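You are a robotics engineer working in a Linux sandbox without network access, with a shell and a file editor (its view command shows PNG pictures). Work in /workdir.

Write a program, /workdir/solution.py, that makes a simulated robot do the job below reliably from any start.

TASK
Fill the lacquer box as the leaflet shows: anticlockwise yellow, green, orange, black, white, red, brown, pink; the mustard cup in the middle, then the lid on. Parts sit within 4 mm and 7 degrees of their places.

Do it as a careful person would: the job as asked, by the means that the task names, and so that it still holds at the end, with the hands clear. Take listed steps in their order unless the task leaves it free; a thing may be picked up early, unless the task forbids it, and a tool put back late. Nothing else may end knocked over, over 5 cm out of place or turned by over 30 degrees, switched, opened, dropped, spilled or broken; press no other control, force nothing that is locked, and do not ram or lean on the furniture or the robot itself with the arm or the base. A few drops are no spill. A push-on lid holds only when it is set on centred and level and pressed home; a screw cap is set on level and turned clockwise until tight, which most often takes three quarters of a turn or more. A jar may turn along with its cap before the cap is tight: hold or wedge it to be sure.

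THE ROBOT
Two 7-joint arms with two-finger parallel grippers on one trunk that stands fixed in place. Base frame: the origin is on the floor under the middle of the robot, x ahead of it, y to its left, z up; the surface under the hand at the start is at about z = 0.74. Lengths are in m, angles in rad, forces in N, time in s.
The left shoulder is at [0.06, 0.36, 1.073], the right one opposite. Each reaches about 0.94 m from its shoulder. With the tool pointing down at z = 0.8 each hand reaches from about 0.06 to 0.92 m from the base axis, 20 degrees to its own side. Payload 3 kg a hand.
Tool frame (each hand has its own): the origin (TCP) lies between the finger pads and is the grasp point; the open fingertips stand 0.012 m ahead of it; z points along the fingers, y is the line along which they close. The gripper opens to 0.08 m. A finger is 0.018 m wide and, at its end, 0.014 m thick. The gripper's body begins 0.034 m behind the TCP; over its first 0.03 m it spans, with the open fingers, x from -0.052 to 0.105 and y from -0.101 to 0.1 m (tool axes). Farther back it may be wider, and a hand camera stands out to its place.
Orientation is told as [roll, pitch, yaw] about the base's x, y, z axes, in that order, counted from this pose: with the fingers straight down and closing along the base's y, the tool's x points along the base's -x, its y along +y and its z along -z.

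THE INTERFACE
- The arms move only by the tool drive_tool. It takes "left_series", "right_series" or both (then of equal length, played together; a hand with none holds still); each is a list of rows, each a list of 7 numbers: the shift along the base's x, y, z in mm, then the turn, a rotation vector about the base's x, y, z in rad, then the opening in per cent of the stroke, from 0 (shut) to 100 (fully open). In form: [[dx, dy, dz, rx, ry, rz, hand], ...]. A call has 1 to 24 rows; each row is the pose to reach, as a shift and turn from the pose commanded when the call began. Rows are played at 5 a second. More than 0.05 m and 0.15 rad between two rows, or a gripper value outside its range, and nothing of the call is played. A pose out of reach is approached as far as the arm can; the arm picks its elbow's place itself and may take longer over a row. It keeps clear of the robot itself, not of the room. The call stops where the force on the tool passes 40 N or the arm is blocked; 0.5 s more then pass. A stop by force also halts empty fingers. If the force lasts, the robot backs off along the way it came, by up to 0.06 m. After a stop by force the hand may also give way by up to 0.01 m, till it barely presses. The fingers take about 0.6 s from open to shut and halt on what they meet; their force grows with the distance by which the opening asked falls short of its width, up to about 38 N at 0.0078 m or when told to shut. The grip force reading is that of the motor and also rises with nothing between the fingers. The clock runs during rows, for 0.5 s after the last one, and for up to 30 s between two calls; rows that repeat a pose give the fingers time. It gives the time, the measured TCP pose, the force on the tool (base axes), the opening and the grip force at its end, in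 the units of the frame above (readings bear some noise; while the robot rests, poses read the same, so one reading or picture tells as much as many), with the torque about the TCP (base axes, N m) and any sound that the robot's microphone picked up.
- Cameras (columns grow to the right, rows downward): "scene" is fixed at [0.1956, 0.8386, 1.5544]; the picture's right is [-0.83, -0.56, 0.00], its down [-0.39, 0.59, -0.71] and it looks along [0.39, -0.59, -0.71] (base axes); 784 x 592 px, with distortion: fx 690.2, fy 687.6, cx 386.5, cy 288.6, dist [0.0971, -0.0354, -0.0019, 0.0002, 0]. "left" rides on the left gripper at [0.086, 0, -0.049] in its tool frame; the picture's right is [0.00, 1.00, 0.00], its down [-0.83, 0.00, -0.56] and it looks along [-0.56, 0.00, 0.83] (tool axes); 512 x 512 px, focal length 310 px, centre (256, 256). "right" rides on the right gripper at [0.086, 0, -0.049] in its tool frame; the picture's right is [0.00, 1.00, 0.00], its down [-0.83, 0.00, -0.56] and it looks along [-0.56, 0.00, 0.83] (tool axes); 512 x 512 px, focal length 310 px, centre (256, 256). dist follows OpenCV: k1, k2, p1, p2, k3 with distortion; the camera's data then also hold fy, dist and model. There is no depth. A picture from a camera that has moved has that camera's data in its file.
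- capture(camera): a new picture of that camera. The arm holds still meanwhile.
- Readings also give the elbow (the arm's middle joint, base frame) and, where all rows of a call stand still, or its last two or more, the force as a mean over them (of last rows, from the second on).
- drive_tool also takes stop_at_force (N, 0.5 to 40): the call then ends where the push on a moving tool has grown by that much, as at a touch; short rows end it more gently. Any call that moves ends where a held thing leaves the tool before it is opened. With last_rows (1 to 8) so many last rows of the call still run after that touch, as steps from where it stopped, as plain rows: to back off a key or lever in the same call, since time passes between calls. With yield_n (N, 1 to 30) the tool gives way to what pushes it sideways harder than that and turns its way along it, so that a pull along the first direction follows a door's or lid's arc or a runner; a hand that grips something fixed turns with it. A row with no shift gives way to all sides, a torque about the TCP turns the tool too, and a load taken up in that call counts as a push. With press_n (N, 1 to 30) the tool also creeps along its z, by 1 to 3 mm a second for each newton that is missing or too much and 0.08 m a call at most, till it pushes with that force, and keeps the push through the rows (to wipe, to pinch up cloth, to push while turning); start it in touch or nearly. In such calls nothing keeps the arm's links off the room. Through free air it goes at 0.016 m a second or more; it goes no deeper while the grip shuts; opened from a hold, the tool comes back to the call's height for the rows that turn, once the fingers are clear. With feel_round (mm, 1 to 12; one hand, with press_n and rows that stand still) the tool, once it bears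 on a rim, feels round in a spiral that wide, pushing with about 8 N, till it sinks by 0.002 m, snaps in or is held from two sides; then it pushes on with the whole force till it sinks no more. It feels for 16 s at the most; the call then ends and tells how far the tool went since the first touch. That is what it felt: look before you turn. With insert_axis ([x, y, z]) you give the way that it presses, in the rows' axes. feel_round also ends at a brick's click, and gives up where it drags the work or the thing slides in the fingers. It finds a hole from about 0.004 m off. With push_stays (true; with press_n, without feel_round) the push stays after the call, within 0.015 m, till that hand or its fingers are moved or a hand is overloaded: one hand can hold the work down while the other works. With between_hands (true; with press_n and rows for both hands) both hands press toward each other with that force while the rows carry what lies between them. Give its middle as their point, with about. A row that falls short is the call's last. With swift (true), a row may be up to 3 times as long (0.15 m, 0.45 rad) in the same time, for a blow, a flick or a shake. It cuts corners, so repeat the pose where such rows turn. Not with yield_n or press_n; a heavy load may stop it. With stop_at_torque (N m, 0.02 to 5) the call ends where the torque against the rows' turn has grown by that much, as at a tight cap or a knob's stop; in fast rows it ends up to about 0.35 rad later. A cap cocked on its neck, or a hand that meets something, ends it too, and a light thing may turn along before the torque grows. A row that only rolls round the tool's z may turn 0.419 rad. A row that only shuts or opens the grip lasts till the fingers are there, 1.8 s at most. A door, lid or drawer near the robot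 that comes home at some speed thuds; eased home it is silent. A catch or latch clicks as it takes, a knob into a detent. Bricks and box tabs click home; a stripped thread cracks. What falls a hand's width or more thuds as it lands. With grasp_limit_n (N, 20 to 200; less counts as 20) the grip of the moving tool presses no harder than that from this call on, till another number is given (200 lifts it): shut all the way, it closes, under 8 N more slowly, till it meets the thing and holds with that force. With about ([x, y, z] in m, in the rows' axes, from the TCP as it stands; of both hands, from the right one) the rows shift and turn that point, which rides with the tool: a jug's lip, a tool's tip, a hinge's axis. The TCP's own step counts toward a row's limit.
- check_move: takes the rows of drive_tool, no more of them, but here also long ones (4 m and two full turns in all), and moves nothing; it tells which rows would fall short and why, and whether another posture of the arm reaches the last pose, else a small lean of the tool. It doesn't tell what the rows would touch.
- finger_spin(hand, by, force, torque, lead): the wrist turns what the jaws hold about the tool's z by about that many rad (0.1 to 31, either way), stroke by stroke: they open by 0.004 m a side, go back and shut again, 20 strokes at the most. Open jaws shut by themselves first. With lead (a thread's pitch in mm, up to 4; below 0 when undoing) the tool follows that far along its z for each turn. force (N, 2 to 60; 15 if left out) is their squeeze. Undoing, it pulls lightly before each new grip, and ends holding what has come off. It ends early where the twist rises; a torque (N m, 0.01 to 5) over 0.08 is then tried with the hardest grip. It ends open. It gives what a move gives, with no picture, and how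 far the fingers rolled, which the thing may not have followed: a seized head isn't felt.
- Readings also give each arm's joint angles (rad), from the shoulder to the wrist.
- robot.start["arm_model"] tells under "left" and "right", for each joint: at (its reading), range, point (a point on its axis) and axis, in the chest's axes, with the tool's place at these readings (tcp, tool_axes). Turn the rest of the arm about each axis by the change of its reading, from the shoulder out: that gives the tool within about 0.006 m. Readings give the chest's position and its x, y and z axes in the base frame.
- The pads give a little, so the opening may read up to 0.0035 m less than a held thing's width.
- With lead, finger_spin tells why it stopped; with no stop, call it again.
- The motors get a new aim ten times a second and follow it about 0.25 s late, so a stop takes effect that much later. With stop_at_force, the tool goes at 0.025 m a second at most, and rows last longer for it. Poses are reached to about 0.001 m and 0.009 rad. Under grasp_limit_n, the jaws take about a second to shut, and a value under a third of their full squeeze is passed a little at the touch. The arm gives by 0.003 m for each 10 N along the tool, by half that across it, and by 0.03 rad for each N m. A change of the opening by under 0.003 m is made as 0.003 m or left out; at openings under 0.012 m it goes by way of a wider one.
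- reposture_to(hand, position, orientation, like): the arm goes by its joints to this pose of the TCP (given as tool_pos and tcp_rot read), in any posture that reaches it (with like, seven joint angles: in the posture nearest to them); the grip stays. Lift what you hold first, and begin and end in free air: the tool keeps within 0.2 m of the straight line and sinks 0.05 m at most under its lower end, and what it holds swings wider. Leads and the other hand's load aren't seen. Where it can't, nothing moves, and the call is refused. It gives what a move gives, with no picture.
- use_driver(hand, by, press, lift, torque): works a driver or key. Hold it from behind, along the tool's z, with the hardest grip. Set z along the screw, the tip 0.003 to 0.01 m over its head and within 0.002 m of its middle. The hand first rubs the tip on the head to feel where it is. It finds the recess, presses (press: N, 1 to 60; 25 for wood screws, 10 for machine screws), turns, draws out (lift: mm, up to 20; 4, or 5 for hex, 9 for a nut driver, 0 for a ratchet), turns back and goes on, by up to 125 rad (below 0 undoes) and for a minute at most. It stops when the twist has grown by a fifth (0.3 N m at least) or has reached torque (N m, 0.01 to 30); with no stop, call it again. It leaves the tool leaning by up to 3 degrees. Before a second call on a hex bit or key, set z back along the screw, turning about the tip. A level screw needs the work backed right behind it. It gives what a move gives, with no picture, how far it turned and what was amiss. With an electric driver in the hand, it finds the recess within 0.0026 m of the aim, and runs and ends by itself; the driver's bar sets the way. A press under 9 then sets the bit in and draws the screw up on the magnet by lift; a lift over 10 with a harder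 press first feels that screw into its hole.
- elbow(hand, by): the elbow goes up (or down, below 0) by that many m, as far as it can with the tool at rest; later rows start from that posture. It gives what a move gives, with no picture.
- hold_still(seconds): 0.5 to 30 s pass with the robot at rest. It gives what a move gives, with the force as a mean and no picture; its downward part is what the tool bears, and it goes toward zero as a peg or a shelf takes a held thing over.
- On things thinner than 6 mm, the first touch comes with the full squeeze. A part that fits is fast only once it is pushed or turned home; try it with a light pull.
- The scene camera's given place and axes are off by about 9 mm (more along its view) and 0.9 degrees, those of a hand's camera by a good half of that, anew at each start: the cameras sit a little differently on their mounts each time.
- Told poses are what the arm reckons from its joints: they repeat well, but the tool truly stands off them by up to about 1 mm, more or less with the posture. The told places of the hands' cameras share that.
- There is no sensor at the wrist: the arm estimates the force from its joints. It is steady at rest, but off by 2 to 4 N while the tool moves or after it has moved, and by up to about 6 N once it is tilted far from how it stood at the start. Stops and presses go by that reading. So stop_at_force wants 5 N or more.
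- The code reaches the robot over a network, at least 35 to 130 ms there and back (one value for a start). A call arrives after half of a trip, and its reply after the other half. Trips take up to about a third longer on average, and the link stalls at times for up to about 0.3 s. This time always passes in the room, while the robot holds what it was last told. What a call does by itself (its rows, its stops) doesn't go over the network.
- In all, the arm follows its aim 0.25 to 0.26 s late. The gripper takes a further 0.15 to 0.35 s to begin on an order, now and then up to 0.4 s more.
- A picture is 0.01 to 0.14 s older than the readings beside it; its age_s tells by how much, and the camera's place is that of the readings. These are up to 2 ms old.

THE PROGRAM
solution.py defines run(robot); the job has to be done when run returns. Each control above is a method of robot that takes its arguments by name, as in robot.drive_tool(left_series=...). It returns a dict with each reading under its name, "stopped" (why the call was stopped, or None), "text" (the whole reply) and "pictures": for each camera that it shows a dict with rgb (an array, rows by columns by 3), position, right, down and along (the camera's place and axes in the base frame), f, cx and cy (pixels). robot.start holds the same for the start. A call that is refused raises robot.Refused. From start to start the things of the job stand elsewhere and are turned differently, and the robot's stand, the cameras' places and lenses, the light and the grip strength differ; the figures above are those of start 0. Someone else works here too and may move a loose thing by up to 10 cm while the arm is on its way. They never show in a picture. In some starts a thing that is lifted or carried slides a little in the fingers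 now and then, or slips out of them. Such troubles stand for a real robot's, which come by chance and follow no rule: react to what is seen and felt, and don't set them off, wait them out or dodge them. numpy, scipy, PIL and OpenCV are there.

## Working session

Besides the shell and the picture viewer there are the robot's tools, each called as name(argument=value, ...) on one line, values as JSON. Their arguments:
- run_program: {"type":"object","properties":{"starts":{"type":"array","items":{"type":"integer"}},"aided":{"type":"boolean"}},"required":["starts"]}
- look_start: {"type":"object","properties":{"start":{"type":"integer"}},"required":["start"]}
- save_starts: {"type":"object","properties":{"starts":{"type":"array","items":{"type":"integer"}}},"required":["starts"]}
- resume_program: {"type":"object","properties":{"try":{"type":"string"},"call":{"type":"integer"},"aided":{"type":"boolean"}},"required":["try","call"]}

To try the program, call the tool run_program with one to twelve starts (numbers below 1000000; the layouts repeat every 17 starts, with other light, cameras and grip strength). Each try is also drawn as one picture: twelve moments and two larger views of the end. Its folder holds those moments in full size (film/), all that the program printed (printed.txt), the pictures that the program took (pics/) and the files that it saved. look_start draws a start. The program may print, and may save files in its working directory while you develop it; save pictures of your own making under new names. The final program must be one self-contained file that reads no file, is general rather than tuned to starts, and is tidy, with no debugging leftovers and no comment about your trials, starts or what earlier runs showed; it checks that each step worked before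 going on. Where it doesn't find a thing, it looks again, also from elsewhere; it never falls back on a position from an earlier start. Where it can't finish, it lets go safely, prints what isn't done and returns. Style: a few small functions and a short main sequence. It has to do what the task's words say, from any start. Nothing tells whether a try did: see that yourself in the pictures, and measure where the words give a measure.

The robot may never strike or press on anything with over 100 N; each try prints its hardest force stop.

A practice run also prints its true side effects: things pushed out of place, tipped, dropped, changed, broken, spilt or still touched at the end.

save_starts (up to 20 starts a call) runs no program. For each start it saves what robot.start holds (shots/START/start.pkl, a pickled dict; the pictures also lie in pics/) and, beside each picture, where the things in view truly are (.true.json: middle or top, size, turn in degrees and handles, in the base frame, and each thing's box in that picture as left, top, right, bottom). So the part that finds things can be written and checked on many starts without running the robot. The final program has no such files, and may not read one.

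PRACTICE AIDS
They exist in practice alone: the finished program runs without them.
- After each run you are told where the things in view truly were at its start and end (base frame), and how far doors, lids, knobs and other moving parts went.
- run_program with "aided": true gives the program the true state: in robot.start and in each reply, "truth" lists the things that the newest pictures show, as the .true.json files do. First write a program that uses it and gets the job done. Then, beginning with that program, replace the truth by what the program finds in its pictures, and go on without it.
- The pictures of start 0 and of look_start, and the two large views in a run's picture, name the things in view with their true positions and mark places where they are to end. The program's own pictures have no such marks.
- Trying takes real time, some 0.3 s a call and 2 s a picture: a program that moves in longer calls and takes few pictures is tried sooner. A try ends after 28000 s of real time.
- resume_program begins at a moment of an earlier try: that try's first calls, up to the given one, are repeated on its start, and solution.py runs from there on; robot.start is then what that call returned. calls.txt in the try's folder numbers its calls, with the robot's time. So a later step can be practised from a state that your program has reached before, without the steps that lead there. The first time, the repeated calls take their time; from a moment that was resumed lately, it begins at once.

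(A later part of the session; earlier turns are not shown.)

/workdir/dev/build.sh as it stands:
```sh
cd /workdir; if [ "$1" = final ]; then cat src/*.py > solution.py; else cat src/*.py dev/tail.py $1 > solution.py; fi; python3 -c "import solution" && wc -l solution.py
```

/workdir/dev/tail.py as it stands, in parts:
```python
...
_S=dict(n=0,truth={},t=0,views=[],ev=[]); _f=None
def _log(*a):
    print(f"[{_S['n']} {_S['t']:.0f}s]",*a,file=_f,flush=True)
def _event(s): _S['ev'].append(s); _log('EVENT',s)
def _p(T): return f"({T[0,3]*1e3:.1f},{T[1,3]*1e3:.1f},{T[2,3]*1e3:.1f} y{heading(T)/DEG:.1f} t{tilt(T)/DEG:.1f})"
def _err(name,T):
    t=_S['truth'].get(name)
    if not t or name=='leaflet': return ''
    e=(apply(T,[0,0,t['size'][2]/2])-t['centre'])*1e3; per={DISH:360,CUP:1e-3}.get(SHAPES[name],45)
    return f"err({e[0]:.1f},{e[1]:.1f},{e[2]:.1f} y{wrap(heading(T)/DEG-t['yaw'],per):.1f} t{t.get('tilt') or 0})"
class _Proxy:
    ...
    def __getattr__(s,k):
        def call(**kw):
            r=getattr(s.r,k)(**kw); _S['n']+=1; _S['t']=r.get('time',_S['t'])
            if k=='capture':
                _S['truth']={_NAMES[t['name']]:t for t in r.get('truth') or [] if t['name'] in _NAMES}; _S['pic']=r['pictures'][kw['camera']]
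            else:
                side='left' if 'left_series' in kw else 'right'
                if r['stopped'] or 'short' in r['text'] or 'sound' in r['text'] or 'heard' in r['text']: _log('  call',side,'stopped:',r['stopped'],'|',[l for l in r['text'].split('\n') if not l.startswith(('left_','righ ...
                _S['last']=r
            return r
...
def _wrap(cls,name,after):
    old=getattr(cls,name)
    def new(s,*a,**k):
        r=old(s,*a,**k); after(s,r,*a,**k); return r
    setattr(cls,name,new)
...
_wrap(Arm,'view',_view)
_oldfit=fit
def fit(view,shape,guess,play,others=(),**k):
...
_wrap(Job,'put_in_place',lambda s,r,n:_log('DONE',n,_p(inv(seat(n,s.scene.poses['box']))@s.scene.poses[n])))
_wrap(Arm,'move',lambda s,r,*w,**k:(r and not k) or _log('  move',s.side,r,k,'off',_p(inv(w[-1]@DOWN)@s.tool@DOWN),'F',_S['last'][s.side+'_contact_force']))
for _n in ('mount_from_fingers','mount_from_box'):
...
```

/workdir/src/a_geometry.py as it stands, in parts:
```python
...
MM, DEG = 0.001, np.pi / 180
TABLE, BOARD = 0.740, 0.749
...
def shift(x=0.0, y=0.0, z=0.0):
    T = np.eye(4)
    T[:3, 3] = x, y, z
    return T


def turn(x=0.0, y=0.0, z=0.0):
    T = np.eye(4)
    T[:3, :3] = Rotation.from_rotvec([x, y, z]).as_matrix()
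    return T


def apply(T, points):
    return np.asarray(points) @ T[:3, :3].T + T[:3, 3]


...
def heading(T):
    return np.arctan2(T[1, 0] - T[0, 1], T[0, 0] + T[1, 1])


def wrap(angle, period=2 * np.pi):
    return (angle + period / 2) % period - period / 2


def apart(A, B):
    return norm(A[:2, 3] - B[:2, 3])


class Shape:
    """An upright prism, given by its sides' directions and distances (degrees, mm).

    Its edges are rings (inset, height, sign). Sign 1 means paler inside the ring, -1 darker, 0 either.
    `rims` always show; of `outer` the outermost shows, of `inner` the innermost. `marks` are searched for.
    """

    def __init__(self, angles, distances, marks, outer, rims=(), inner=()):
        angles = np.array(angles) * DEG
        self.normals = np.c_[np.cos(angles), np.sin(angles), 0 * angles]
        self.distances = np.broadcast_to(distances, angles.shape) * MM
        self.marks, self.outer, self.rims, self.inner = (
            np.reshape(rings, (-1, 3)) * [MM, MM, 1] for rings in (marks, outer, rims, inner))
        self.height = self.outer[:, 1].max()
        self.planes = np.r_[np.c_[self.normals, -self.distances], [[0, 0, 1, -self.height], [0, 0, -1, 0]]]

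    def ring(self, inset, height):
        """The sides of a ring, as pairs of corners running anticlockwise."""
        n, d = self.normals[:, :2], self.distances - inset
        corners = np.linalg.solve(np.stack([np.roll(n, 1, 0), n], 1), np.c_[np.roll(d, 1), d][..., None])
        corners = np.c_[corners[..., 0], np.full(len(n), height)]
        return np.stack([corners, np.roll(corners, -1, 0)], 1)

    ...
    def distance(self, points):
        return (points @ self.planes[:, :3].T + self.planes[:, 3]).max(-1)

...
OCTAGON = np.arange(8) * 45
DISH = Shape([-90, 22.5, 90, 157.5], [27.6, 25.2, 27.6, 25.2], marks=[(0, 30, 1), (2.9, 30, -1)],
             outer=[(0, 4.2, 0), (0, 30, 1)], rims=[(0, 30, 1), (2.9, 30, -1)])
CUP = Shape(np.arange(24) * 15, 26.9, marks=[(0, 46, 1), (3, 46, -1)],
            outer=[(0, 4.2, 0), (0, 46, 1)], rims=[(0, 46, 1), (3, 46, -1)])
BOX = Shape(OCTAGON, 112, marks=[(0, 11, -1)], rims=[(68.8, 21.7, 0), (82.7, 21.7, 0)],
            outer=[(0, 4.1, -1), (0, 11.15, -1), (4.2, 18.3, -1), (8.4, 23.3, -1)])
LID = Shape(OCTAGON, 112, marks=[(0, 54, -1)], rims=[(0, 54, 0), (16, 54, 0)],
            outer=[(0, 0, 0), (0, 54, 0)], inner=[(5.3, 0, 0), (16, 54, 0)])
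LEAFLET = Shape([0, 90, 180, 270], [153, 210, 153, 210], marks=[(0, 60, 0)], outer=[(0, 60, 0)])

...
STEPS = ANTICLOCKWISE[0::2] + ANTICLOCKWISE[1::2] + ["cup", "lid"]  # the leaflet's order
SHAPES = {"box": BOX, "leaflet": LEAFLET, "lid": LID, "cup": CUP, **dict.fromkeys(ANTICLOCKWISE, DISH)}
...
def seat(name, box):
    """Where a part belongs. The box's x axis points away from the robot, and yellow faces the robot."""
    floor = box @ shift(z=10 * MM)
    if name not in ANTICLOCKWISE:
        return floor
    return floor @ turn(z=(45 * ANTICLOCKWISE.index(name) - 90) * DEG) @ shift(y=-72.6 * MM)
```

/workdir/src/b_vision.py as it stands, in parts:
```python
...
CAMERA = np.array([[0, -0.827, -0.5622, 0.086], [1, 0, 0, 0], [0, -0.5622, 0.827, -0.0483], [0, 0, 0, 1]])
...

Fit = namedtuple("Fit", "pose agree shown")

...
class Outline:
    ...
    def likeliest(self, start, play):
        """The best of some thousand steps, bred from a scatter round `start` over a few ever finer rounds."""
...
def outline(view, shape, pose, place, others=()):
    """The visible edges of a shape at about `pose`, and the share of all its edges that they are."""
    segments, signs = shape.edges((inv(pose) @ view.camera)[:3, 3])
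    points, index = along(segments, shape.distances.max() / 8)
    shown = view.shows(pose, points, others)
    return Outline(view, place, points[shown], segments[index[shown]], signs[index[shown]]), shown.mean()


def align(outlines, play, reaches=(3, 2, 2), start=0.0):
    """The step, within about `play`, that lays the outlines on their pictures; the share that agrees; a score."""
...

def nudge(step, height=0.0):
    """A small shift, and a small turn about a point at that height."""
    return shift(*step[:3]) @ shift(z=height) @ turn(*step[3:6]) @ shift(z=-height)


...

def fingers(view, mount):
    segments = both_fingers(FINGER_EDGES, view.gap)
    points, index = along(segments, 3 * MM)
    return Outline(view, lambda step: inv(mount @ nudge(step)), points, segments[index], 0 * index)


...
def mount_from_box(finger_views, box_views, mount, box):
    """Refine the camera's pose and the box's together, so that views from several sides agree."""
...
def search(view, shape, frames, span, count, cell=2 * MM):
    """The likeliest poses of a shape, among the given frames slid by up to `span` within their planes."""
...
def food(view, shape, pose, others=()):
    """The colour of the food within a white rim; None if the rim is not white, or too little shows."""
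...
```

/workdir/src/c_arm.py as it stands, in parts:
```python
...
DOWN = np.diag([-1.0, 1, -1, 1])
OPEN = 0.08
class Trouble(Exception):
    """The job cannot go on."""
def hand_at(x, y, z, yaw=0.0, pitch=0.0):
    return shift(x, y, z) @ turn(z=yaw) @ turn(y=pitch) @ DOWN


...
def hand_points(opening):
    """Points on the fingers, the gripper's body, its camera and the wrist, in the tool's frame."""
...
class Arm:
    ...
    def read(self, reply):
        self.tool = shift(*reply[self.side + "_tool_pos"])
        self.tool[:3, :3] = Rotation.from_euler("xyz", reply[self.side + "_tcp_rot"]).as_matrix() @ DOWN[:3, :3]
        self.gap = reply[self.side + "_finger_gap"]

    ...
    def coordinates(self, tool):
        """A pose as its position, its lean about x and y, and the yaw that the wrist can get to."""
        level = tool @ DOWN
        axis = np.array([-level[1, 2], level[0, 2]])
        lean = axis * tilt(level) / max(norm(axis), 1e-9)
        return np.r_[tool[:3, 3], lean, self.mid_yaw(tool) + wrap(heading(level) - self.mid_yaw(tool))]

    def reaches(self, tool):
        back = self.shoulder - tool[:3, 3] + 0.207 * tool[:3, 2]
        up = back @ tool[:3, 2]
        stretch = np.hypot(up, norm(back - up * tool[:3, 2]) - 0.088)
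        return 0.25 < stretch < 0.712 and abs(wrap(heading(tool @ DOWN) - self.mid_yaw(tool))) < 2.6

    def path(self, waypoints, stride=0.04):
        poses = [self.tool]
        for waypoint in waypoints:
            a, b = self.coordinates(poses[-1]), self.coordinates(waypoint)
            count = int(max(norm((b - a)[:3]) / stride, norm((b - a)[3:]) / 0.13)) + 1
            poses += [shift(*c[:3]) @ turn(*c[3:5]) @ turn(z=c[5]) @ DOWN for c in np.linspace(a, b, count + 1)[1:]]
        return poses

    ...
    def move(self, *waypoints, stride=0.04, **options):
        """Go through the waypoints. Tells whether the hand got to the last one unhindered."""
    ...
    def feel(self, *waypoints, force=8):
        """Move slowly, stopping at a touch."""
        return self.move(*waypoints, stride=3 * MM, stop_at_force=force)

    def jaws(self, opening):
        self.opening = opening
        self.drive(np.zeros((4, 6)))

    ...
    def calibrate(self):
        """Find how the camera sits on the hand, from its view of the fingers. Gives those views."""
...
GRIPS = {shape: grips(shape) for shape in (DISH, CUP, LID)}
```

View /workdir/pics/a.png

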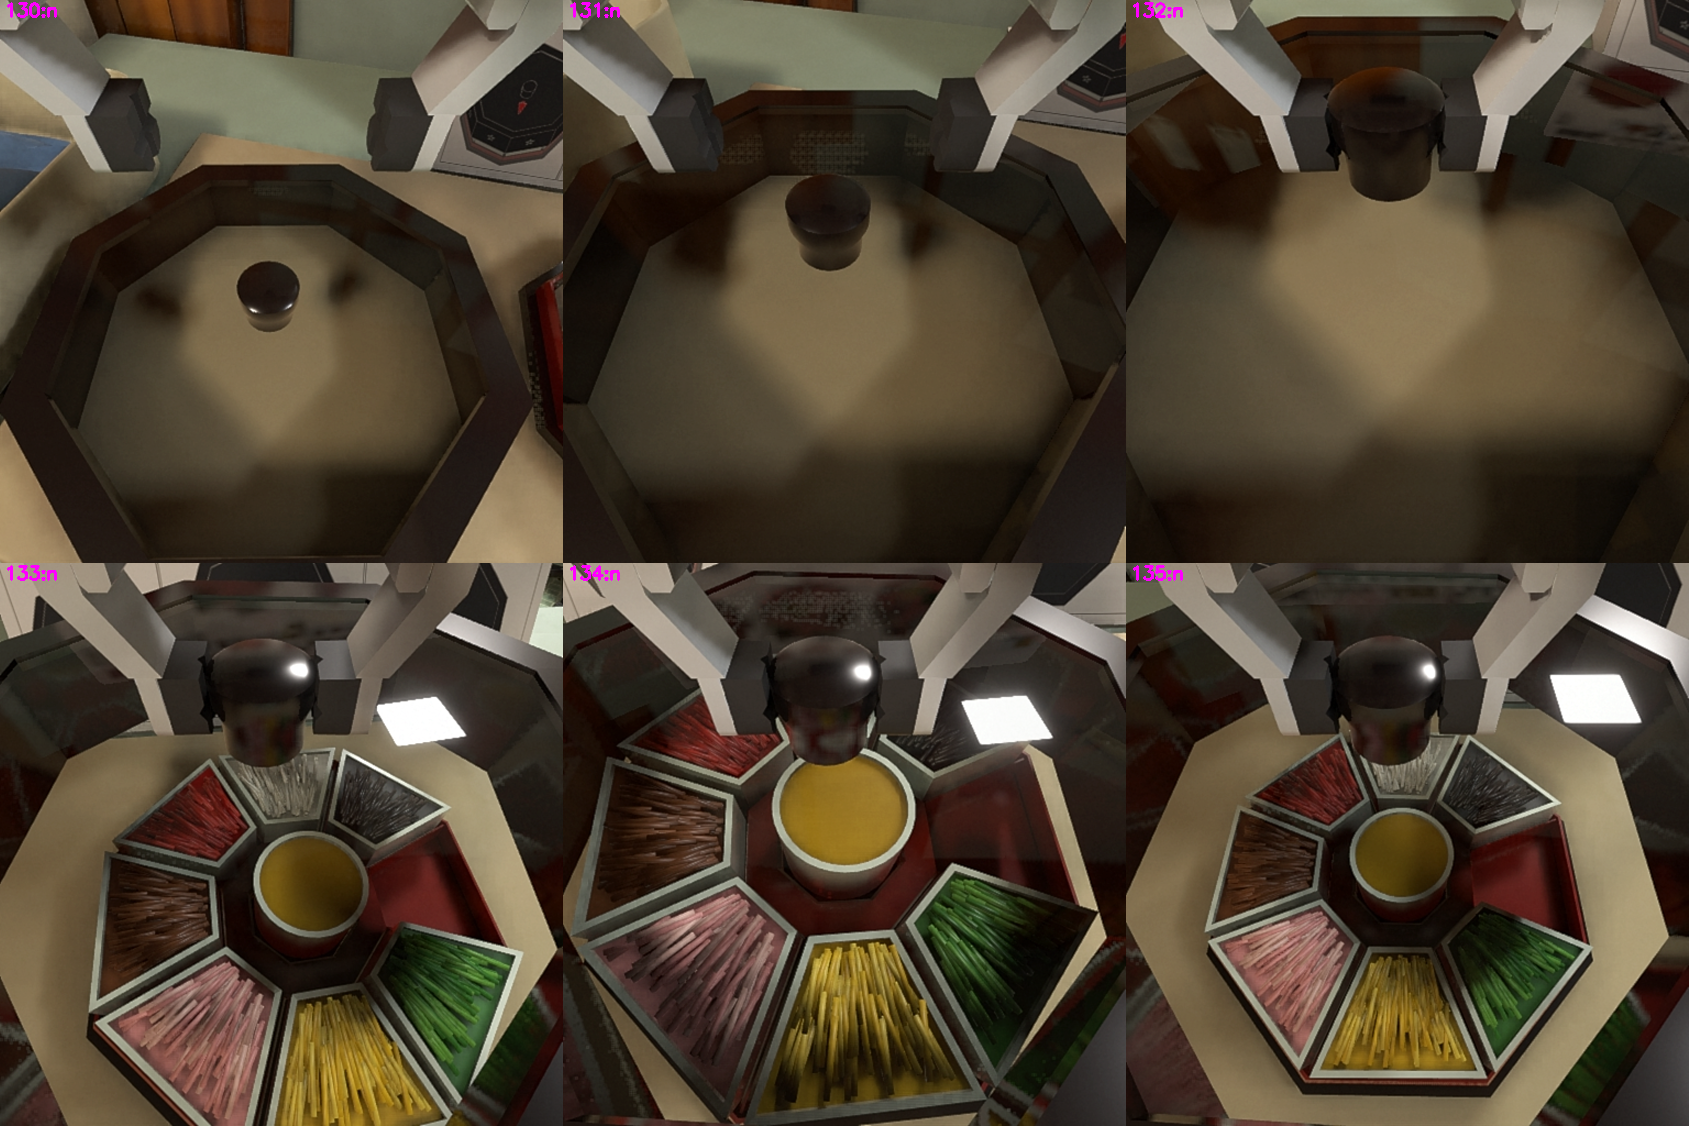

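```bash
cd /workdir && python3 - <<'EOF'
s=open('src/b_vision.py').read()
a=s.index('def nudge('); b=s.index('def fingers(view')
s=s[:a]+'''def nudge(step):
    return shift(*step[:3]) @ turn(*step[3:6])


def fit(view, shape, guess, play, others=(), pivot=None):
    """Refine a pose by about `play`, along and round the axes of `pivot` (by default, of the shape's top)."""
    pivot = guess @ shift(z=shape.height) if pivot is None else pivot
    seen, rest = inv(view.camera) @ pivot, inv(pivot) @ guess

    def place(step):
        return seen @ nudge(step) @ rest

    best, best_step = Fit(guess, 0.0, 0.0, -1.0), np.zeros(6)
    for wide in False, True, True, False:
        edges, shown = outline(view, shape, view.camera @ place(best_step), place, others)
        if len(edges.points) < 12:
            break
        step, agree, score = align([edges], play, start=edges.likeliest(best_step, play) if wide else best_step)
        score -= PRI * ((step / play) ** 2).sum()
        if score > best.score + (MARG if wide else -0.05):
            best, best_step = Fit(view.camera @ place(step), agree, shown, score), step
    return best


'''+s[b:]
s=s.replace('Fit = namedtuple("Fit", "pose agree shown")','Fit = namedtuple("Fit", "pose agree shown score")').replace('LAM=0.5','LAM=0.3')
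open('src/b_vision.py','w').write(s)

s=open('src/a_geometry.py').read()
s=s.replace('''    floor = box @ shift(z=10 * MM)
''','''    floor = box @ shift(z=(11 if name == "lid" else 10) * MM)
''')
s=s.replace('''        self.height = self.outer[:, 1].max()
''','''        self.height, self.period = self.outer[:, 1].max(), period * DEG
''').replace("def __init__(self, angles, distances, marks, outer, rims=(), inner=()):","def __init__(self, angles, distances, period, marks, outer, rims=(), inner=()):")
s=s.replace("[27.6, 25.2, 27.6, 25.2], marks","[27.6, 25.2, 27.6, 25.2], 360, marks").replace("* 15, 26.9, marks","* 15, 26.9, 1, marks").replace("OCTAGON, 112, marks","OCTAGON, 112, 45, marks").replace("153, 210], marks","153, 210], 360, marks")
s=s.replace("""given by its sides' directions and distances (degrees, mm).
""","""given by its sides' directions and distances, alike every `period` (degrees, mm).
""")
open('src/a_geometry.py','w').write(s)
EOF
cat > src/d_scene.py <<'EOF'


# ---------------------------------------------------------------- what stands where

LOOSE = np.array([7 * MM, 7 * MM, 6 * MM, 0.15, 0.15, 0.1])
LEVEL = np.array([7 * MM, 7 * MM, 0.8 * MM, 0.003, 0.003, 0.08])
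PINCHED = np.array([3 * MM, 0.7 * MM, 4 * MM, 0.025, 0.08, 0.025])


def raised(pose, by):
    return shift(z=by) @ pose


def upright(pose, z):
    return shift(*pose[:2, 3], z) @ turn(z=heading(pose))


def genuine(view, name, found, others):
    """Whether a fit is good enough, and of the right colours, to be the thing of that name."""
    shape = SHAPES[name]
    if shape in (DISH, CUP):
        colours = ("yellow", "orange") if shape is CUP else (name,)
        return found.agree > 0.75 and food(view, shape, found.pose, others) in colours
    return found.agree > (0.7 if shape is BOX else 0.6)


def candidates(view, shape, lift):
    """Rough poses at which that shape may stand in a view, about `lift` above the board."""
    eye, ahead = view.camera[:3, 3], view.camera[:3, 2]
    x, y, _ = eye + ahead * (BOARD + DISH.height - eye[2]) / min(ahead[2], -0.5)
    if shape is LEAFLET:
        frames = [shift(foot, eye[1], TABLE) @ turn(y=-60 * DEG) @ shift(0.153, 0, -shape.height)
                  for foot in np.arange(0.75, 1.05, 0.006)]
        return search(view, shape, frames, 0.15, 2, 4 * MM)
    yaws = {DISH: range(0, 360, 6), CUP: [0]}.get(shape, range(-21, 24, 3))
    frames = [shift(x, y, BOARD + lift - (3 * MM if shape in (DISH, CUP) else 0)) @ turn(z=yaw * DEG) for yaw in yaws]
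    span = min(1.1 * (eye[2] - BOARD), 0.3)
    return search(view, shape, frames, span, *{DISH: (14, 2 * MM), CUP: (5, 2 * MM)}.get(shape, (2, 3 * MM)))


class Scene:
    """The things' poses as last seen. `missing` names those that are yet to be found, or found again."""

    def __init__(self):
        self.poses, self.missing = {}, set(SHAPES)

    def others(self, *names):
        return [(SHAPES[name], pose) for name, pose in self.poses.items() if name not in (*names, *self.missing)]

    def note(self, name, pose):
        """Keep a thing's new pose. What sits in the box goes along with it."""
        if name == "box" and name in self.poses:
            pose = pose @ turn(z=wrap(heading(pose) - heading(self.poses[name]), BOX.period) - heading(pose) + heading(self.poses[name]))
            for part in [part for part in STEPS if self.seated(part)]:
                self.poses[part] = pose @ inv(self.poses[name]) @ self.poses[part]
        self.poses[name] = pose
        self.missing.discard(name)

    def measure(self, view, shape, guess, others):
        """The best fit near a guess. Standing level is preferred, where that fits about as well."""
        if shape in (BOX, LEAFLET):
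            return fit(view, shape, upright(guess, BOARD) if shape is BOX else guess, LEVEL, others)
        free = fit(view, shape, guess, LOOSE * [1, 1, 1, *[0.3 if shape is LID else 1] * 3], others)
        boxed = "box" in self.poses and apart(guess, self.poses["box"]) < 0.1
        floors = [seat("lid" if shape is LID else "cup", self.poses["box"])[2, 3]] if boxed else [TABLE, BOARD]
        level = max((fit(view, shape, upright(guess, z), LEVEL, others) for z in floors), key=lambda found: found.score)
        return level if level.score > free.score - 0.04 else free

    def discover(self, view, names, lift=0.0):
        """Search a whole view for the missing ones among these things."""
        for shape in dict.fromkeys(SHAPES[name] for name in names if name in self.missing):
            for score, guess in candidates(view, shape, lift):
                wanted = [name for name in names if name in self.missing and SHAPES[name] is shape]
                if wanted and score > (0.28 if shape is DISH else 0.35):
                    others = self.others("lid", *STEPS * (shape is LID), *["box"] * (shape is LID))
                    found = self.measure(view, shape, guess, others)
                    for name in wanted:
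                        if found.shown > (0.7 if shape in (DISH, CUP) else 0.5) and genuine(view, name, found, others):
                            self.note(name, found.pose)

    def refresh(self, view, name, held=(), least=0.25):
        """Measure a thing anew. Tells whether it was seen; it goes missing if its place shows without it."""
        others = [] if name == "lid" else self.others(name, "lid") + list(held)
        found = self.measure(view, SHAPES[name], self.poses[name], others)
        if found.shown > least and genuine(view, name, found, others):
            self.note(name, found.pose)
            return True
        if found.shown > 0.7 and found.agree < 0.6:
            self.missing.add(name)
        return False

    def clearance(self, points, *but):
        """How far the points are from the board and from all things but those named."""
        middle = points.mean(0)
        return min([points[:, 2].min() - BOARD + 5 * MM] + [
            shape.distance(apply(inv(pose), points)).min() for shape, pose in self.others(*but)
            if norm(pose[:3, 3] - middle) < 0.22 + 1.5 * shape.distances.max()])

    def seated(self, name):
        if name in self.missing:
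            return False
        shape, off = SHAPES[name], inv(seat(name, self.poses["box"])) @ self.poses[name]
        heights = apply(off, shape.ring(0, 0)[:, 0])[:, 2]
        return (norm(apply(off, [0, 0, shape.height / 2])[:2]) < 3.8 * MM and np.abs(heights).max() < 4 * MM
                and abs(wrap(heading(off), shape.period)) < 6 * DEG)
EOF
cat > src/e_job.py <<'EOF'


# ---------------------------------------------------------------- the job

Plan = namedtuple("Plan", "name arm grip spot")  # spot: where it is set aside; None to set it in its place
CRUISE, CARRY = 0.875, BOARD + 0.072
SURVEY = [(0.7, 0.2), (0.66, 0.47), (0.76, -0.06), (0.48, -0.03), (0.72, -0.22), (0.62, 0.06),
          (0.45, 0.25), (0.85, 0.02), (0.55, -0.2), (0.5, 0.5), (0.85, -0.18), (0.78, 0.5)]


class Job:
    def __init__(self, robot):
        self.left, self.right = Arm(robot, "left"), Arm(robot, "right")
        self.scene, self.failed, self.spots = Scene(), [], []

    # ---- moving about

    def travel(self, arm, goal, height=CRUISE):
        """Up, across and down to the goal, round the leaflet, with the other arm out of the way."""
        other = self.right if arm is self.left else self.left
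        if goal is not arm.rest and apart(other.tool, other.rest) > 0.02:
            self.travel(other, other.rest)
        start, end = (raised(pose, max(height - pose[2, 3], 0)) for pose in (arm.tool, goal))
        routes = [[start, end, goal]] + [[start, shift(-back) @ start, shift(-back) @ end, end, goal] for back in (0.08, 0.16)]
        for route in routes:
            if "leaflet" in self.scene.missing or all(
                    LEAFLET.distance(apply(inv(self.scene.poses["leaflet"]) @ pose, hand_points(OPEN))).min() > 0.01
                    for pose in arm.path(route[:-1])[3:]):
                break
        return arm.move(*route)

    def look_at(self, arm, x, y, yaw=0.0, height=0.27):
        """A view from above with that spot in it."""
        for slant in np.arange(0.2, 0.9, 0.1):
            tool = hand_at(0, 0, 0, yaw, 0.596 - slant)
            ray = (tool @ CAMERA @ turn(x=0.14))[:3, 2]
            tool[:3, 3] = [x, y, BOARD] + ray * height / ray[2] - (tool @ CAMERA)[:3, 3]
            if arm.reaches(tool):
                break
        arm.opening = OPEN
        self.travel(arm, tool)
        return arm.view()

    # ---- finding things

    def prepare(self):
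        """Calibrate the cameras, and find the box and the leaflet."""
        scene, left = self.scene, self.left
        for arm in left, self.right:
            arm.move(arm.rest)
        self.right.calibrate()
        self.right.move(self.right.rest)
        finger_views = left.calibrate()
        for _ in range(3):
            self.find(["box"])
            views = [self.look_at(left, *scene.poses["box"][:2, 3], yaw, 0.24) for yaw in (-2.0, 0.0)]
            mount, box, agree = mount_from_box(finger_views, views, left.mount, upright(scene.poses["box"], BOARD))
            if agree > 0.7:
                left.mount, scene.poses["box"] = mount, box
                break
            scene.missing.add("box")
        x, y, _ = scene.poses["box"][:3, 3]
        self.spots = [shift(x - back, side, TABLE) for back in (0.26, 0.31) for side in np.arange(-0.12, 0.4, 0.04)]
        for back, side in (0.1, 0), (0.15, -0.1), (0.15, 0.1), (0.2, 0):
            self.travel(left, hand_at(x - back, y + side, 0.98, pitch=-0.6))
            scene.discover(left.view(), ["leaflet"])
            if "leaflet" not in scene.missing:
                return
        raise Trouble("the leaflet is not to be found")

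    def find(self, names=SHAPES):
        """Look for the missing things: first where they last were, then all over the table."""
        scene = self.scene
        lost = [scene.poses[name][:2, 3] for name in names if name in scene.missing and name in scene.poses]
        looks = [(spot, yaw, lift) for yaw, lift in ((0, 0), (0.8, 0.02), (-0.8, 0.035)) for spot in lost]
        looks += [(spot, yaw, lift) for yaw, lift in ((0, 0), (0.8, 0), (-0.8, 0.02)) for spot in SURVEY]
        for (x, y), yaw, lift in looks:
            if scene.missing.isdisjoint(names):
                return
            view = self.look_at(self.left if y > 0.1 else self.right, x, y, yaw, 0.33 if y > 0.35 else 0.27)
            for height in {0, lift}:
                scene.discover(view, names, height)
        if not scene.missing.isdisjoint(names):
            raise Trouble("not found: " + ", ".join(scene.missing.intersection(names)))

    def box_is_filled(self):
        """Look the box over. What does not show in its place goes missing."""
        scene, doubtful = self.scene, STEPS[:-1]
        for yaw in 0.0, -1.5, 0.8:
            view = self.look_at(self.left, *scene.poses["box"][:2, 3], yaw, 0.22)
            if not scene.refresh(view, "box", least=0.1):
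                doubtful = ["box"]
                break
            doubtful = [name for name in doubtful if not (scene.refresh(view, name) and scene.seated(name))]
            if not doubtful:
                return True
        scene.missing.update(doubtful)
        return False

    # ---- planning

    def room(self, arm, name, pose, tool, opening, held=False):
        """The hand's clearance at a grip on a thing at `pose` and on the way there; 0 if out of reach."""
        tools = [pose @ shift(z=up) @ tool for up in (0, 0.012, 0.03, 0.07)]
        if not (arm.reaches(tools[0]) and arm.reaches(tools[-1])):
            return 0.0
        but = [name] if held or name == "lid" else []
        return min(self.scene.clearance(apply(tool, hand_points(opening)), *but) for tool in tools)

    def place_for(self, name, held):
        """The part's place, turned (if it is round or eight-sided) to suit the left hand."""
        place, period = seat(name, self.scene.poses["box"]), SHAPES[name].period
        return place @ turn(z=period * np.round(-heading(place @ inv(held) @ DOWN) / period))

    def fits_in(self, name, held):
        return self.room(self.left, name, self.place_for(name, held), inv(held), 0.062, True) > 1 * MM

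    def free_spot(self, name, arm, held):
        """A pose on the table before the box where this hand can leave a thing, and the left can take it."""
        scene = self.scene
        square = [grip for grip in GRIPS[SHAPES[name]] if grip.cost == 0]
        for spot in sorted(self.spots, key=lambda spot: apart(spot, scene.poses[name]) + apart(spot, scene.poses["box"])):
            if name == "lid" or min(other.distance(apply(inv(pose) @ spot, [0, 0, 0.02])) for other, pose in scene.others(name)) < 0.085:
                continue
            for yaw in sorted(np.arange(-180, 180, 30) * DEG, key=abs):
                pose = spot @ turn(z=yaw - heading(inv(held) @ DOWN))
                if self.room(arm, name, pose, inv(held), 0.07, True) > 5 * MM and any(
                        self.room(self.left, name, pose, grip.tool, grip.opening, True) > 8 * MM for grip in square):
                    return pose
        return None

    def plan(self, name, aside):
        """The best way to move a thing: straight to its place if the left hand can, else to a free spot."""
        pose, best, least = self.scene.poses[name], None, np.inf
        for grip, arm in product(GRIPS[SHAPES[name]], (self.left, self.right)):
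            if grip.cost >= least:
                break
            room, tool = self.room(arm, name, pose, grip.tool, grip.opening), pose @ grip.tool
            cost = grip.cost + 5 * max(1 - room / 0.007, 0) + 0.1 * abs(arm.coordinates(tool)[5] - arm.coordinates(arm.tool)[5])
            cost += 1.5 * sum(norm(inv(tool) @ old - np.eye(4)) < 0.1 for old in self.failed)
            if room < 1.5 * MM or cost >= least:
                continue
            if not aside and arm is self.left and grip.cost < 2.5 and self.fits_in(name, grip.held):
                best, least = Plan(name, arm, grip, None), cost
            elif cost + 3 < least and (spot := self.free_spot(name, arm, grip.held)) is not None:
                best, least = Plan(name, arm, grip, spot), cost + 3
        return best

    def next_move(self, name):
        """A plan for that thing, or for a neighbour that is in its way."""
        poses = self.scene.poses
        neighbours = sorted(set(STEPS[:-1]) - {name}, key=lambda other: apart(poses[other], poses[name]))
        for other in [name] + neighbours[:3]:
            if plan := self.plan(other, aside=other != name):
                return plan
        raise Trouble(f"no way to take {name}")

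    # ---- taking and setting down

    def approach(self, plan):
        """Close in on the thing, measuring it and its neighbours on the way. Tells whether the jaws are round it."""
        (name, arm, grip, _), scene = plan, self.scene
        arm.opening, was_seated = grip.opening, scene.seated(name)
        for up in 0.085, 0.035:
            goal = scene.poses[name] @ shift(z=up) @ grip.tool
            if not (self.travel(arm, goal) if up > 0.05 else arm.move(goal)):
                return False
            view = arm.view()
            if not scene.refresh(view, name):
                scene.missing.add(name)
            for other in STEPS[:-1] if up > 0.05 else []:
                if other != name and not scene.seated(other) and apart(scene.poses[other], scene.poses[name]) < 0.13:
                    scene.refresh(view, other, least=0.6)
            if scene.missing or scene.seated(name) > was_seated or self.room(arm, name, scene.poses[name], grip.tool, grip.opening) < 1 * MM:
                return False
        return arm.feel(*(scene.poses[name] @ shift(z=up) @ grip.tool for up in (0.02, 0)))

    def held_pose(self, arm, name, view, *guesses):
        """Measure how the thing sits in the fingers; None if it is not there."""
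        shape = SHAPES[name]
        askew = shape is DISH and abs(arm.gap - 0.0547) > 1 * MM
        others = [] if shape is LID else self.scene.others(name, "lid")
        found = max((fit(view, shape, view.tool @ held, LOOSE / 2 if askew else PINCHED, others, view.tool) for held in guesses),
                    key=lambda found: found.score)
        return inv(view.tool) @ found.pose if arm.gap > 0.01 and found.agree > 0.55 else None

    def lower(self, arm, held, goal, force=8):
        """Lower the held thing till it touches. Tells whether it has come down to its goal."""
        height = (arm.tool @ held)[2, 3] - goal[2, 3]
        arm.feel(*(raised(goal, up) @ inv(held) for up in (max(height - 5 * MM, 0), -1.5 * MM)), force=force)
        return (arm.tool @ held)[2, 3] - goal[2, 3] < 2.5 * MM

    def hover(self, arm, held, goal):
        over = raised(goal, CARRY - goal[2, 3]) @ inv(held)
        return self.travel(arm, over, over[2, 3])

    def deliver(self, plan, held):
        """Bring the held thing over its goal and lower it there. Gives its pose in the hand, and whether it is down."""
        (name, arm, _, spot), scene = plan, self.scene
        for _ in range(4):
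            arrived = self.hover(arm, held, self.place_for(name, held) if spot is None else spot)
            view = arm.view()
            if (measured := self.held_pose(arm, name, view, held)) is None:
                break
            held = measured
            if not arrived:
                continue
            if spot is None and not scene.refresh(view, "box", [(SHAPES[name], view.tool @ held)] * (name != "lid"), 0.1):
                scene.missing.add("box")
                break
            if self.lower(arm, held, self.place_for(name, held) if spot is None else spot):
                return held, True
        return held, False

    def let_go(self, arm, name, held):
        """Open the jaws a little, draw back, and see how the thing stands."""
        scene = self.scene
        scene.poses[name] = arm.tool @ held
        arm.jaws(min(arm.gap + 0.01, OPEN) if arm.gap > 0.01 else 0.06)
        arm.move(*(raised(arm.tool, up) for up in (0.03, 0.085)))
        if not scene.refresh(arm.view(), name):
            scene.missing.add(name)

    def carry_out(self, plan):
        """Take a thing and set it down as planned; failing that, put it back where it was."""
        (name, arm, grip, _), scene = plan, self.scene
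        if not self.approach(plan):
            self.failed.append(scene.poses[name] @ grip.tool)
            return
        arm.jaws(0)
        view, origin = arm.view(), scene.poses[name]
        held = self.held_pose(arm, name, view, grip.held, inv(view.tool) @ origin)
        if held is None:
            self.failed.append(origin @ grip.tool)
            return self.let_go(arm, name, grip.held)
        origin = view.tool @ held
        scene.missing.add(name)
        held, down = self.deliver(plan, held)
        if not down and arm.gap > 0.01:
            self.hover(arm, held, origin)
            self.lower(arm, held, origin)
        self.let_go(arm, name, held)

    def work(self):
        for _ in range(60):
            self.find()
            name = next((name for name in STEPS if not self.scene.seated(name)), None)
            if name is None:
                return
            if name != "lid" or apart(self.scene.poses["lid"], self.scene.poses["box"]) < 0.1 or self.box_is_filled():
                self.carry_out(self.next_move(name))
        raise Trouble("too many attempts")


def run(robot):
    job = Job(robot)
    try:
        job.prepare()
        job.work()
    except (Trouble, robot.Refused) as trouble:
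        print(f"{trouble}; not in place:", ", ".join(name for name in STEPS if not job.scene.seated(name)))
    for arm in job.left, job.right:
        job.travel(arm, arm.rest)
EOF
python3 - <<'EOF'
s=open('/workdir/dev/tail.py').read()
a=s.index('_oldfit=fit'); b=s.index("_wrap(Arm,'move'")
s=s[:a]+'''_key=lambda sh:[n for n in SHAPES if SHAPES[n] is sh][0]
def _meas(s,r,view,shape,guess,others):
    _S['fit']=r; _S['views'][view.no]['fits'].append((_key(shape),guess,s.poses.get('box'),[(_key(a),b) for a,b in others],tuple(r)))
_wrap(Scene,'measure',_meas)
_oldfit=fit
def fit(view,shape,guess,play,others=(),pivot=None):
    r=_oldfit(view,shape,guess,play,others,pivot)
    if pivot is not None:
        _S['hfit'].append(r); _S['views'][view.no]['fits'].append((_key(shape),guess,np.array(play),[(_key(a),b) for a,b in others],tuple(r)))
    return r
_S['hfit']=[]
def _q(): return f"q{_S['fit'].agree:.2f} s{_S['fit'].score:.2f} v{_S['fit'].shown:.2f}"
_wrap(Scene,'refresh',lambda s,r,view,name,*a,**k:_log(f'  v{view.no} refresh',name,r,_q(),_p(_S['fit'].pose),_err(name,_S['fit'].pose),'MISSING' if name in s.missing else ''))
_olddisc=Scene.discover
def _disc(s,view,names,*a):
    m=set(s.missing); _olddisc(s,view,names,*a); _log(f' v{view.no} discover',*a,'left:',sorted(s.missing&set(names)))
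    for n in m-s.missing: _log('      found',n,_p(s.poses[n]),_err(n,s.poses[n]))
Scene.discover=_disc
def _held(s,r,arm,name,view,held,*a):
    _S['fit']=f=max(_S['hfit'],key=lambda f:f.score); _S['hfit']=[]
    if r is None: _event(f'v{view.no} not held {name} gap {arm.gap} {_q()}')
    _log(f'  v{view.no} held',name,_q(),'gap',arm.gap,'change',_p(inv(view.tool@held)@f.pose),'at',_p(f.pose),_err(name,f.pose))
_wrap(Job,'held_pose',_held)
_wrap(Job,'plan',lambda s,r,name,*a,**k:_log('PLAN',name,r and f"{r.arm.side} cost {r.grip.cost:.1f} grip {_p(r.grip.tool@DOWN)} open {r.grip.opening:.3f} spot {r.spot is not None and _p(r.spot)}"))
_wrap(Job,'approach',lambda s,r,p:r or _event('approach '+p.name))
_wrap(Job,'lower',lambda s,r,arm,held,goal,**k:(_log('  lowered',_p(inv(goal)@arm.tool@held)),r or _event('lower')))
_wrap(Job,'deliver',lambda s,r,p,h:r[1] or _event('deliver '+p.name))
_wrap(Job,'box_is_filled',lambda s,r:r or _event('not filled'))
_wrap(Job,'carry_out',lambda s,r,p:_log('END',p.name,'seated',s.scene.seated(p.name),_p(inv(seat(p.name,s.scene.poses['box']))@s.scene.poses[p.name])))
'''+s[b:]
s=s.replace("(r and not k) or _log(","r or _log(").replace("'stopped:',r['stopped'],'|',[l for l in r['text'].split('\\n') if not l.startswith(('left_','right_','chest','time'))]","[l[:110] for l in r['text'].split('\\n') if not l.startswith(('left','right','chest','time'))]")
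open('/workdir/dev/tail.py','w').write(s)
EOF
grep -n "call'" dev/tail.py | cut -c1-300; sh dev/build.sh
```

```text
25:                if r['stopped'] or 'short' in r['text'] or 'sound' in r['text'] or 'heard' in r['text']: _log('  call',side,[l[:110] for l in r['text'].split('\n') if not l.startswith(('left','right','chest','time'))],'F',r[side+'_contact_force'])
968 solution.py
```

run_program(starts=[0,2,4,8], aided=true)

```text
start 0: the program ran to its end; ended at 579 s after 295 calls; force stops 0; side effects: none; picture: runs/007_start0/film.png
truly, at the start (base frame, m): egg yolk dish middle [0.674, 0.019, 0.764], turned -174.0 degrees; cucumber dish middle [0.771, -0.118, 0.764], turned 21.0 degrees; carrot dish middle [0.522, 0.011, 0.764], turned -14.0 degrees; mushroom dish middle [0.772, 0.09, 0.764], turned 0.0 degrees; radish dish middle [0.538, 0.09, 0.764], turned 0.0 degrees; red pepper dish middle [0.636, -0.156, 0.762], turned 70.0 degrees; beef dish middle [0.538, -0.084, 0.764], turned 0.0 degrees; shrimp dish middle [0.772, 0.003, 0.764], turned 0.0 degrees; mustard cup middle [0.655, 0.09, 0.772], turned -90.0 degrees; lacquer lid middle [0.617, 0.54, 0.788], turned -74.0 degrees; lacquer box middle [0.655, 0.275, 0.761], turned -90.0 degrees; beige platter board middle [0.655, 0.265, 0.744], turned -90.0 degrees; platter leaflet middle [0.932, 0.241, 0.873], turned -89.0 degrees
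truly, at the end (base frame, m): carrot dish middle [0.655, 0.201, 0.774], turned 0.0 degrees; mushroom dish middle [0.706, 0.223, 0.774], turned 45.0 degrees; radish dish middle [0.727, 0.274, 0.774], turned 90.0 degrees; red pepper dish middle [0.705, 0.326, 0.774], turned 135.0 degrees; beef dish middle [0.656, 0.346, 0.774], turned -180.0 degrees; shrimp dish middle [0.604, 0.326, 0.774], turned -133.0 degrees; mustard cup middle [0.656, 0.274, 0.782], turned 45.0 degrees; lacquer lid middle [0.617, 0.54, 0.788], turned -74.0 degrees; lacquer box middle [0.655, 0.275, 0.761], turned -90.0 degrees; beige platter board middle [0.655, 0.265, 0.744], turned -90.0 degrees
truly, parts that move: hall end sliding door slides from 660 (shut) to 0 (open) mm: 0 at the start, 0 to 0 on the way, 0 at the end; inner hall end sliding door slides from 660 (shut) to 0 (open) mm: 0 at the start, 0 to 0 on the way, 0 at the end
not found: box; not in place: lid
cpu 44 events: ['approach green', 'lower', 'lower', 'not filled']

start 2: the program ran to its end; ended at 591 s after 296 calls; force stops 0; side effects: none; picture: runs/007_start2/film.png
truly, at the start (base frame, m): egg yolk dish middle [0.705, 0.003, 0.764], turned 0.0 degrees; cucumber dish middle [0.854, -0.121, 0.764], turned -147.0 degrees; carrot dish middle [0.424, -0.012, 0.755], turned 79.0 degrees; mushroom dish middle [0.805, 0.083, 0.764], turned -10.0 degrees; radish dish middle [0.509, 0.105, 0.755], turned -157.0 degrees; red pepper dish middle [0.717, -0.114, 0.764], turned -45.0 degrees; beef dish middle [0.588, -0.084, 0.764], turned 0.0 degrees; shrimp dish middle [0.851, -0.012, 0.764], turned 107.0 degrees; mustard cup middle [0.705, 0.09, 0.772], turned -90.0 degrees; lacquer lid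 middle [0.685, 0.525, 0.788], turned -84.0 degrees; lacquer box middle [0.705, 0.275, 0.761], turned -90.0 degrees; beige platter board middle [0.705, 0.265, 0.744], turned -90.0 degrees; platter leaflet middle [0.978, 0.265, 0.873], turned -90.0 degrees
truly, at the end (base frame, m): egg yolk dish middle [0.633, 0.274, 0.774], turned -90.0 degrees; cucumber dish middle [0.654, 0.223, 0.774], turned -45.0 degrees; carrot dish middle [0.706, 0.202, 0.774], turned -2.0 degrees; mushroom dish middle [0.758, 0.224, 0.774], turned 45.0 degrees; radish dish middle [0.778, 0.276, 0.774], turned 90.0 degrees; red pepper dish middle [0.757, 0.327, 0.774], turned 135.0 degrees; beef dish middle [0.705, 0.347, 0.774], turned -179.0 degrees; shrimp dish middle [0.654, 0.327, 0.774], turned -135.0 degrees; mustard cup middle [0.706, 0.274, 0.782], turned -133.0 degrees; lacquer lid middle [0.685, 0.525, 0.788], turned -84.0 degrees; lacquer box middle [0.705, 0.275, 0.761], turned -90.0 degrees; beige platter board middle [0.705, 0.265, 0.744], turned -90.0 degrees
truly, parts that move: hall end sliding door slides from 660 (shut) to 0 (open) mm: 0 at the start, 0 to 0 on the way, 0 at the end; inner hall end sliding door slides from 660 (shut) to 0 (open) mm: 0 at the start, 0 to 0 on the way, 0 at the end
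not found: box; not in place: black, lid
cpu 40 events: ['approach yellow', 'not filled']

start 4: the program ran to its end; ended at 437 s after 223 calls; force stops 0; side effects: none; picture: runs/007_start4/film.png
truly, at the start (base frame, m): egg yolk dish middle [0.754, -0.058, 0.764], turned -33.0 degrees; cucumber dish middle [0.86, -0.156, 0.761], turned 180.0 degrees; carrot dish middle [0.598, -0.098, 0.764], turned -115.0 degrees; mushroom dish middle [0.847, 0.11, 0.764], turned 25.0 degrees; radish dish middle [0.638, 0.09, 0.764], turned 0.0 degrees; red pepper dish middle [0.733, -0.158, 0.762], turned -94.0 degrees; beef dish middle [0.5, 0.05, 0.755], turned 68.0 degrees; shrimp dish middle [0.872, 0.003, 0.764], turned 0.0 degrees; mustard cup middle [0.755, 0.09, 0.772], turned -90.0 degrees; lacquer lid middle [0.679, 0.532, 0.788], turned 90.0 degrees; lacquer box middle [0.755, 0.275, 0.761], turned -90.0 degrees; beige platter board middle [0.755, 0.265, 0.744], turned -90.0 degrees
truly, at the end (base frame, m): egg yolk dish middle [0.683, 0.274, 0.774], turned -90.0 degrees; cucumber dish middle [0.704, 0.224, 0.774], turned -45.0 degrees; carrot dish middle [0.756, 0.201, 0.774], turned 0.0 degrees; mushroom dish middle [0.807, 0.223, 0.774], turned 46.0 degrees; radish dish middle [0.828, 0.275, 0.774], turned 90.0 degrees; red pepper dish middle [0.806, 0.326, 0.774], turned 135.0 degrees; beef dish middle [0.756, 0.347, 0.774], turned -180.0 degrees; shrimp dish middle [0.704, 0.325, 0.774], turned -135.0 degrees; mustard cup middle [0.756, 0.275, 0.782], turned -136.0 degrees; lacquer lid middle [0.756, 0.275, 0.8], turned 90.0 degrees; lacquer box middle [0.755, 0.275, 0.761], turned -90.0 degrees
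truly, parts that move: hall end sliding door slides from 660 (shut) to 0 (open) mm: 0 at the start, 0 to 0 on the way, 0 at the end; inner hall end sliding door slides from 660 (shut) to 0 (open) mm: 0 at the start, 0 to 0 on the way, 0 at the end
cpu 37 events: ['approach orange']

start 8: the program ran to its end; ended at 650 s after 300 calls; force stops 0; side effects: none; picture: runs/007_start8/film.png
truly, at the start (base frame, m): egg yolk dish middle [0.68, -0.14, 0.764], turned -19.0 degrees; cucumber dish middle [0.785, -0.239, 0.764], turned -177.0 degrees; carrot dish middle [0.344, -0.138, 0.755], turned 30.0 degrees; mushroom dish middle [0.772, -0.06, 0.764], turned 0.0 degrees; radish dish middle [0.5, -0.055, 0.764], turned -131.0 degrees; red pepper dish middle [0.665, -0.285, 0.764], turned 168.0 degrees; beef dish middle [0.538, -0.234, 0.764], turned 0.0 degrees; shrimp dish middle [0.817, -0.157, 0.764], turned -177.0 degrees; mustard cup middle [0.682, -0.039, 0.772], turned -132.0 degrees; lacquer lid middle [0.655, 0.39, 0.788], turned -90.0 degrees; lacquer box middle [0.655, 0.125, 0.761], turned -90.0 degrees; beige platter board middle [0.655, 0.115, 0.744], turned -90.0 degrees; platter leaflet middle [0.928, 0.115, 0.873], turned -90.0 degrees
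truly, at the end (base frame, m): egg yolk dish middle [0.583, 0.124, 0.774], turned -90.0 degrees; cucumber dish middle [0.604, 0.073, 0.774], turned -45.0 degrees; carrot dish middle [0.656, 0.052, 0.774], turned 0.0 degrees; mushroom dish middle [0.707, 0.073, 0.774], turned 45.0 degrees; radish dish middle [0.729, 0.123, 0.774], turned 90.0 degrees; red pepper dish middle [0.707, 0.175, 0.774], turned 134.0 degrees; beef dish middle [0.656, 0.198, 0.774], turned 180.0 degrees; shrimp dish middle [0.604, 0.176, 0.774], turned -135.0 degrees; mustard cup middle [0.656, 0.124, 0.782], turned -176.0 degrees; lacquer lid middle [0.656, 0.124, 0.8], turned -90.0 degrees; blue shorts middle [0.62, 0.641, 0.777], its own corners (two of the hem, then the upper outer ends) [[0.609, 0.596, 0.745], [0.739, 0.605, 0.745], [0.738, 0.709, 0.75], [0.59, 0.735, 0.746]], the middle of its top edge [0.695, 0.662, 0.745], 18% lying open; washing basket middle [0.64, 0.648, 0.78], turned 0.0 degrees
truly, parts that move: hall end sliding door slides from 660 (shut) to 0 (open) mm: 0 at the start, 0 to 0 on the way, 0 at the end; inner hall end sliding door slides from 660 (shut) to 0 (open) mm: 0 at the start, 0 to 0 on the way, 0 at the end
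cpu 90 events: ['approach orange']
```

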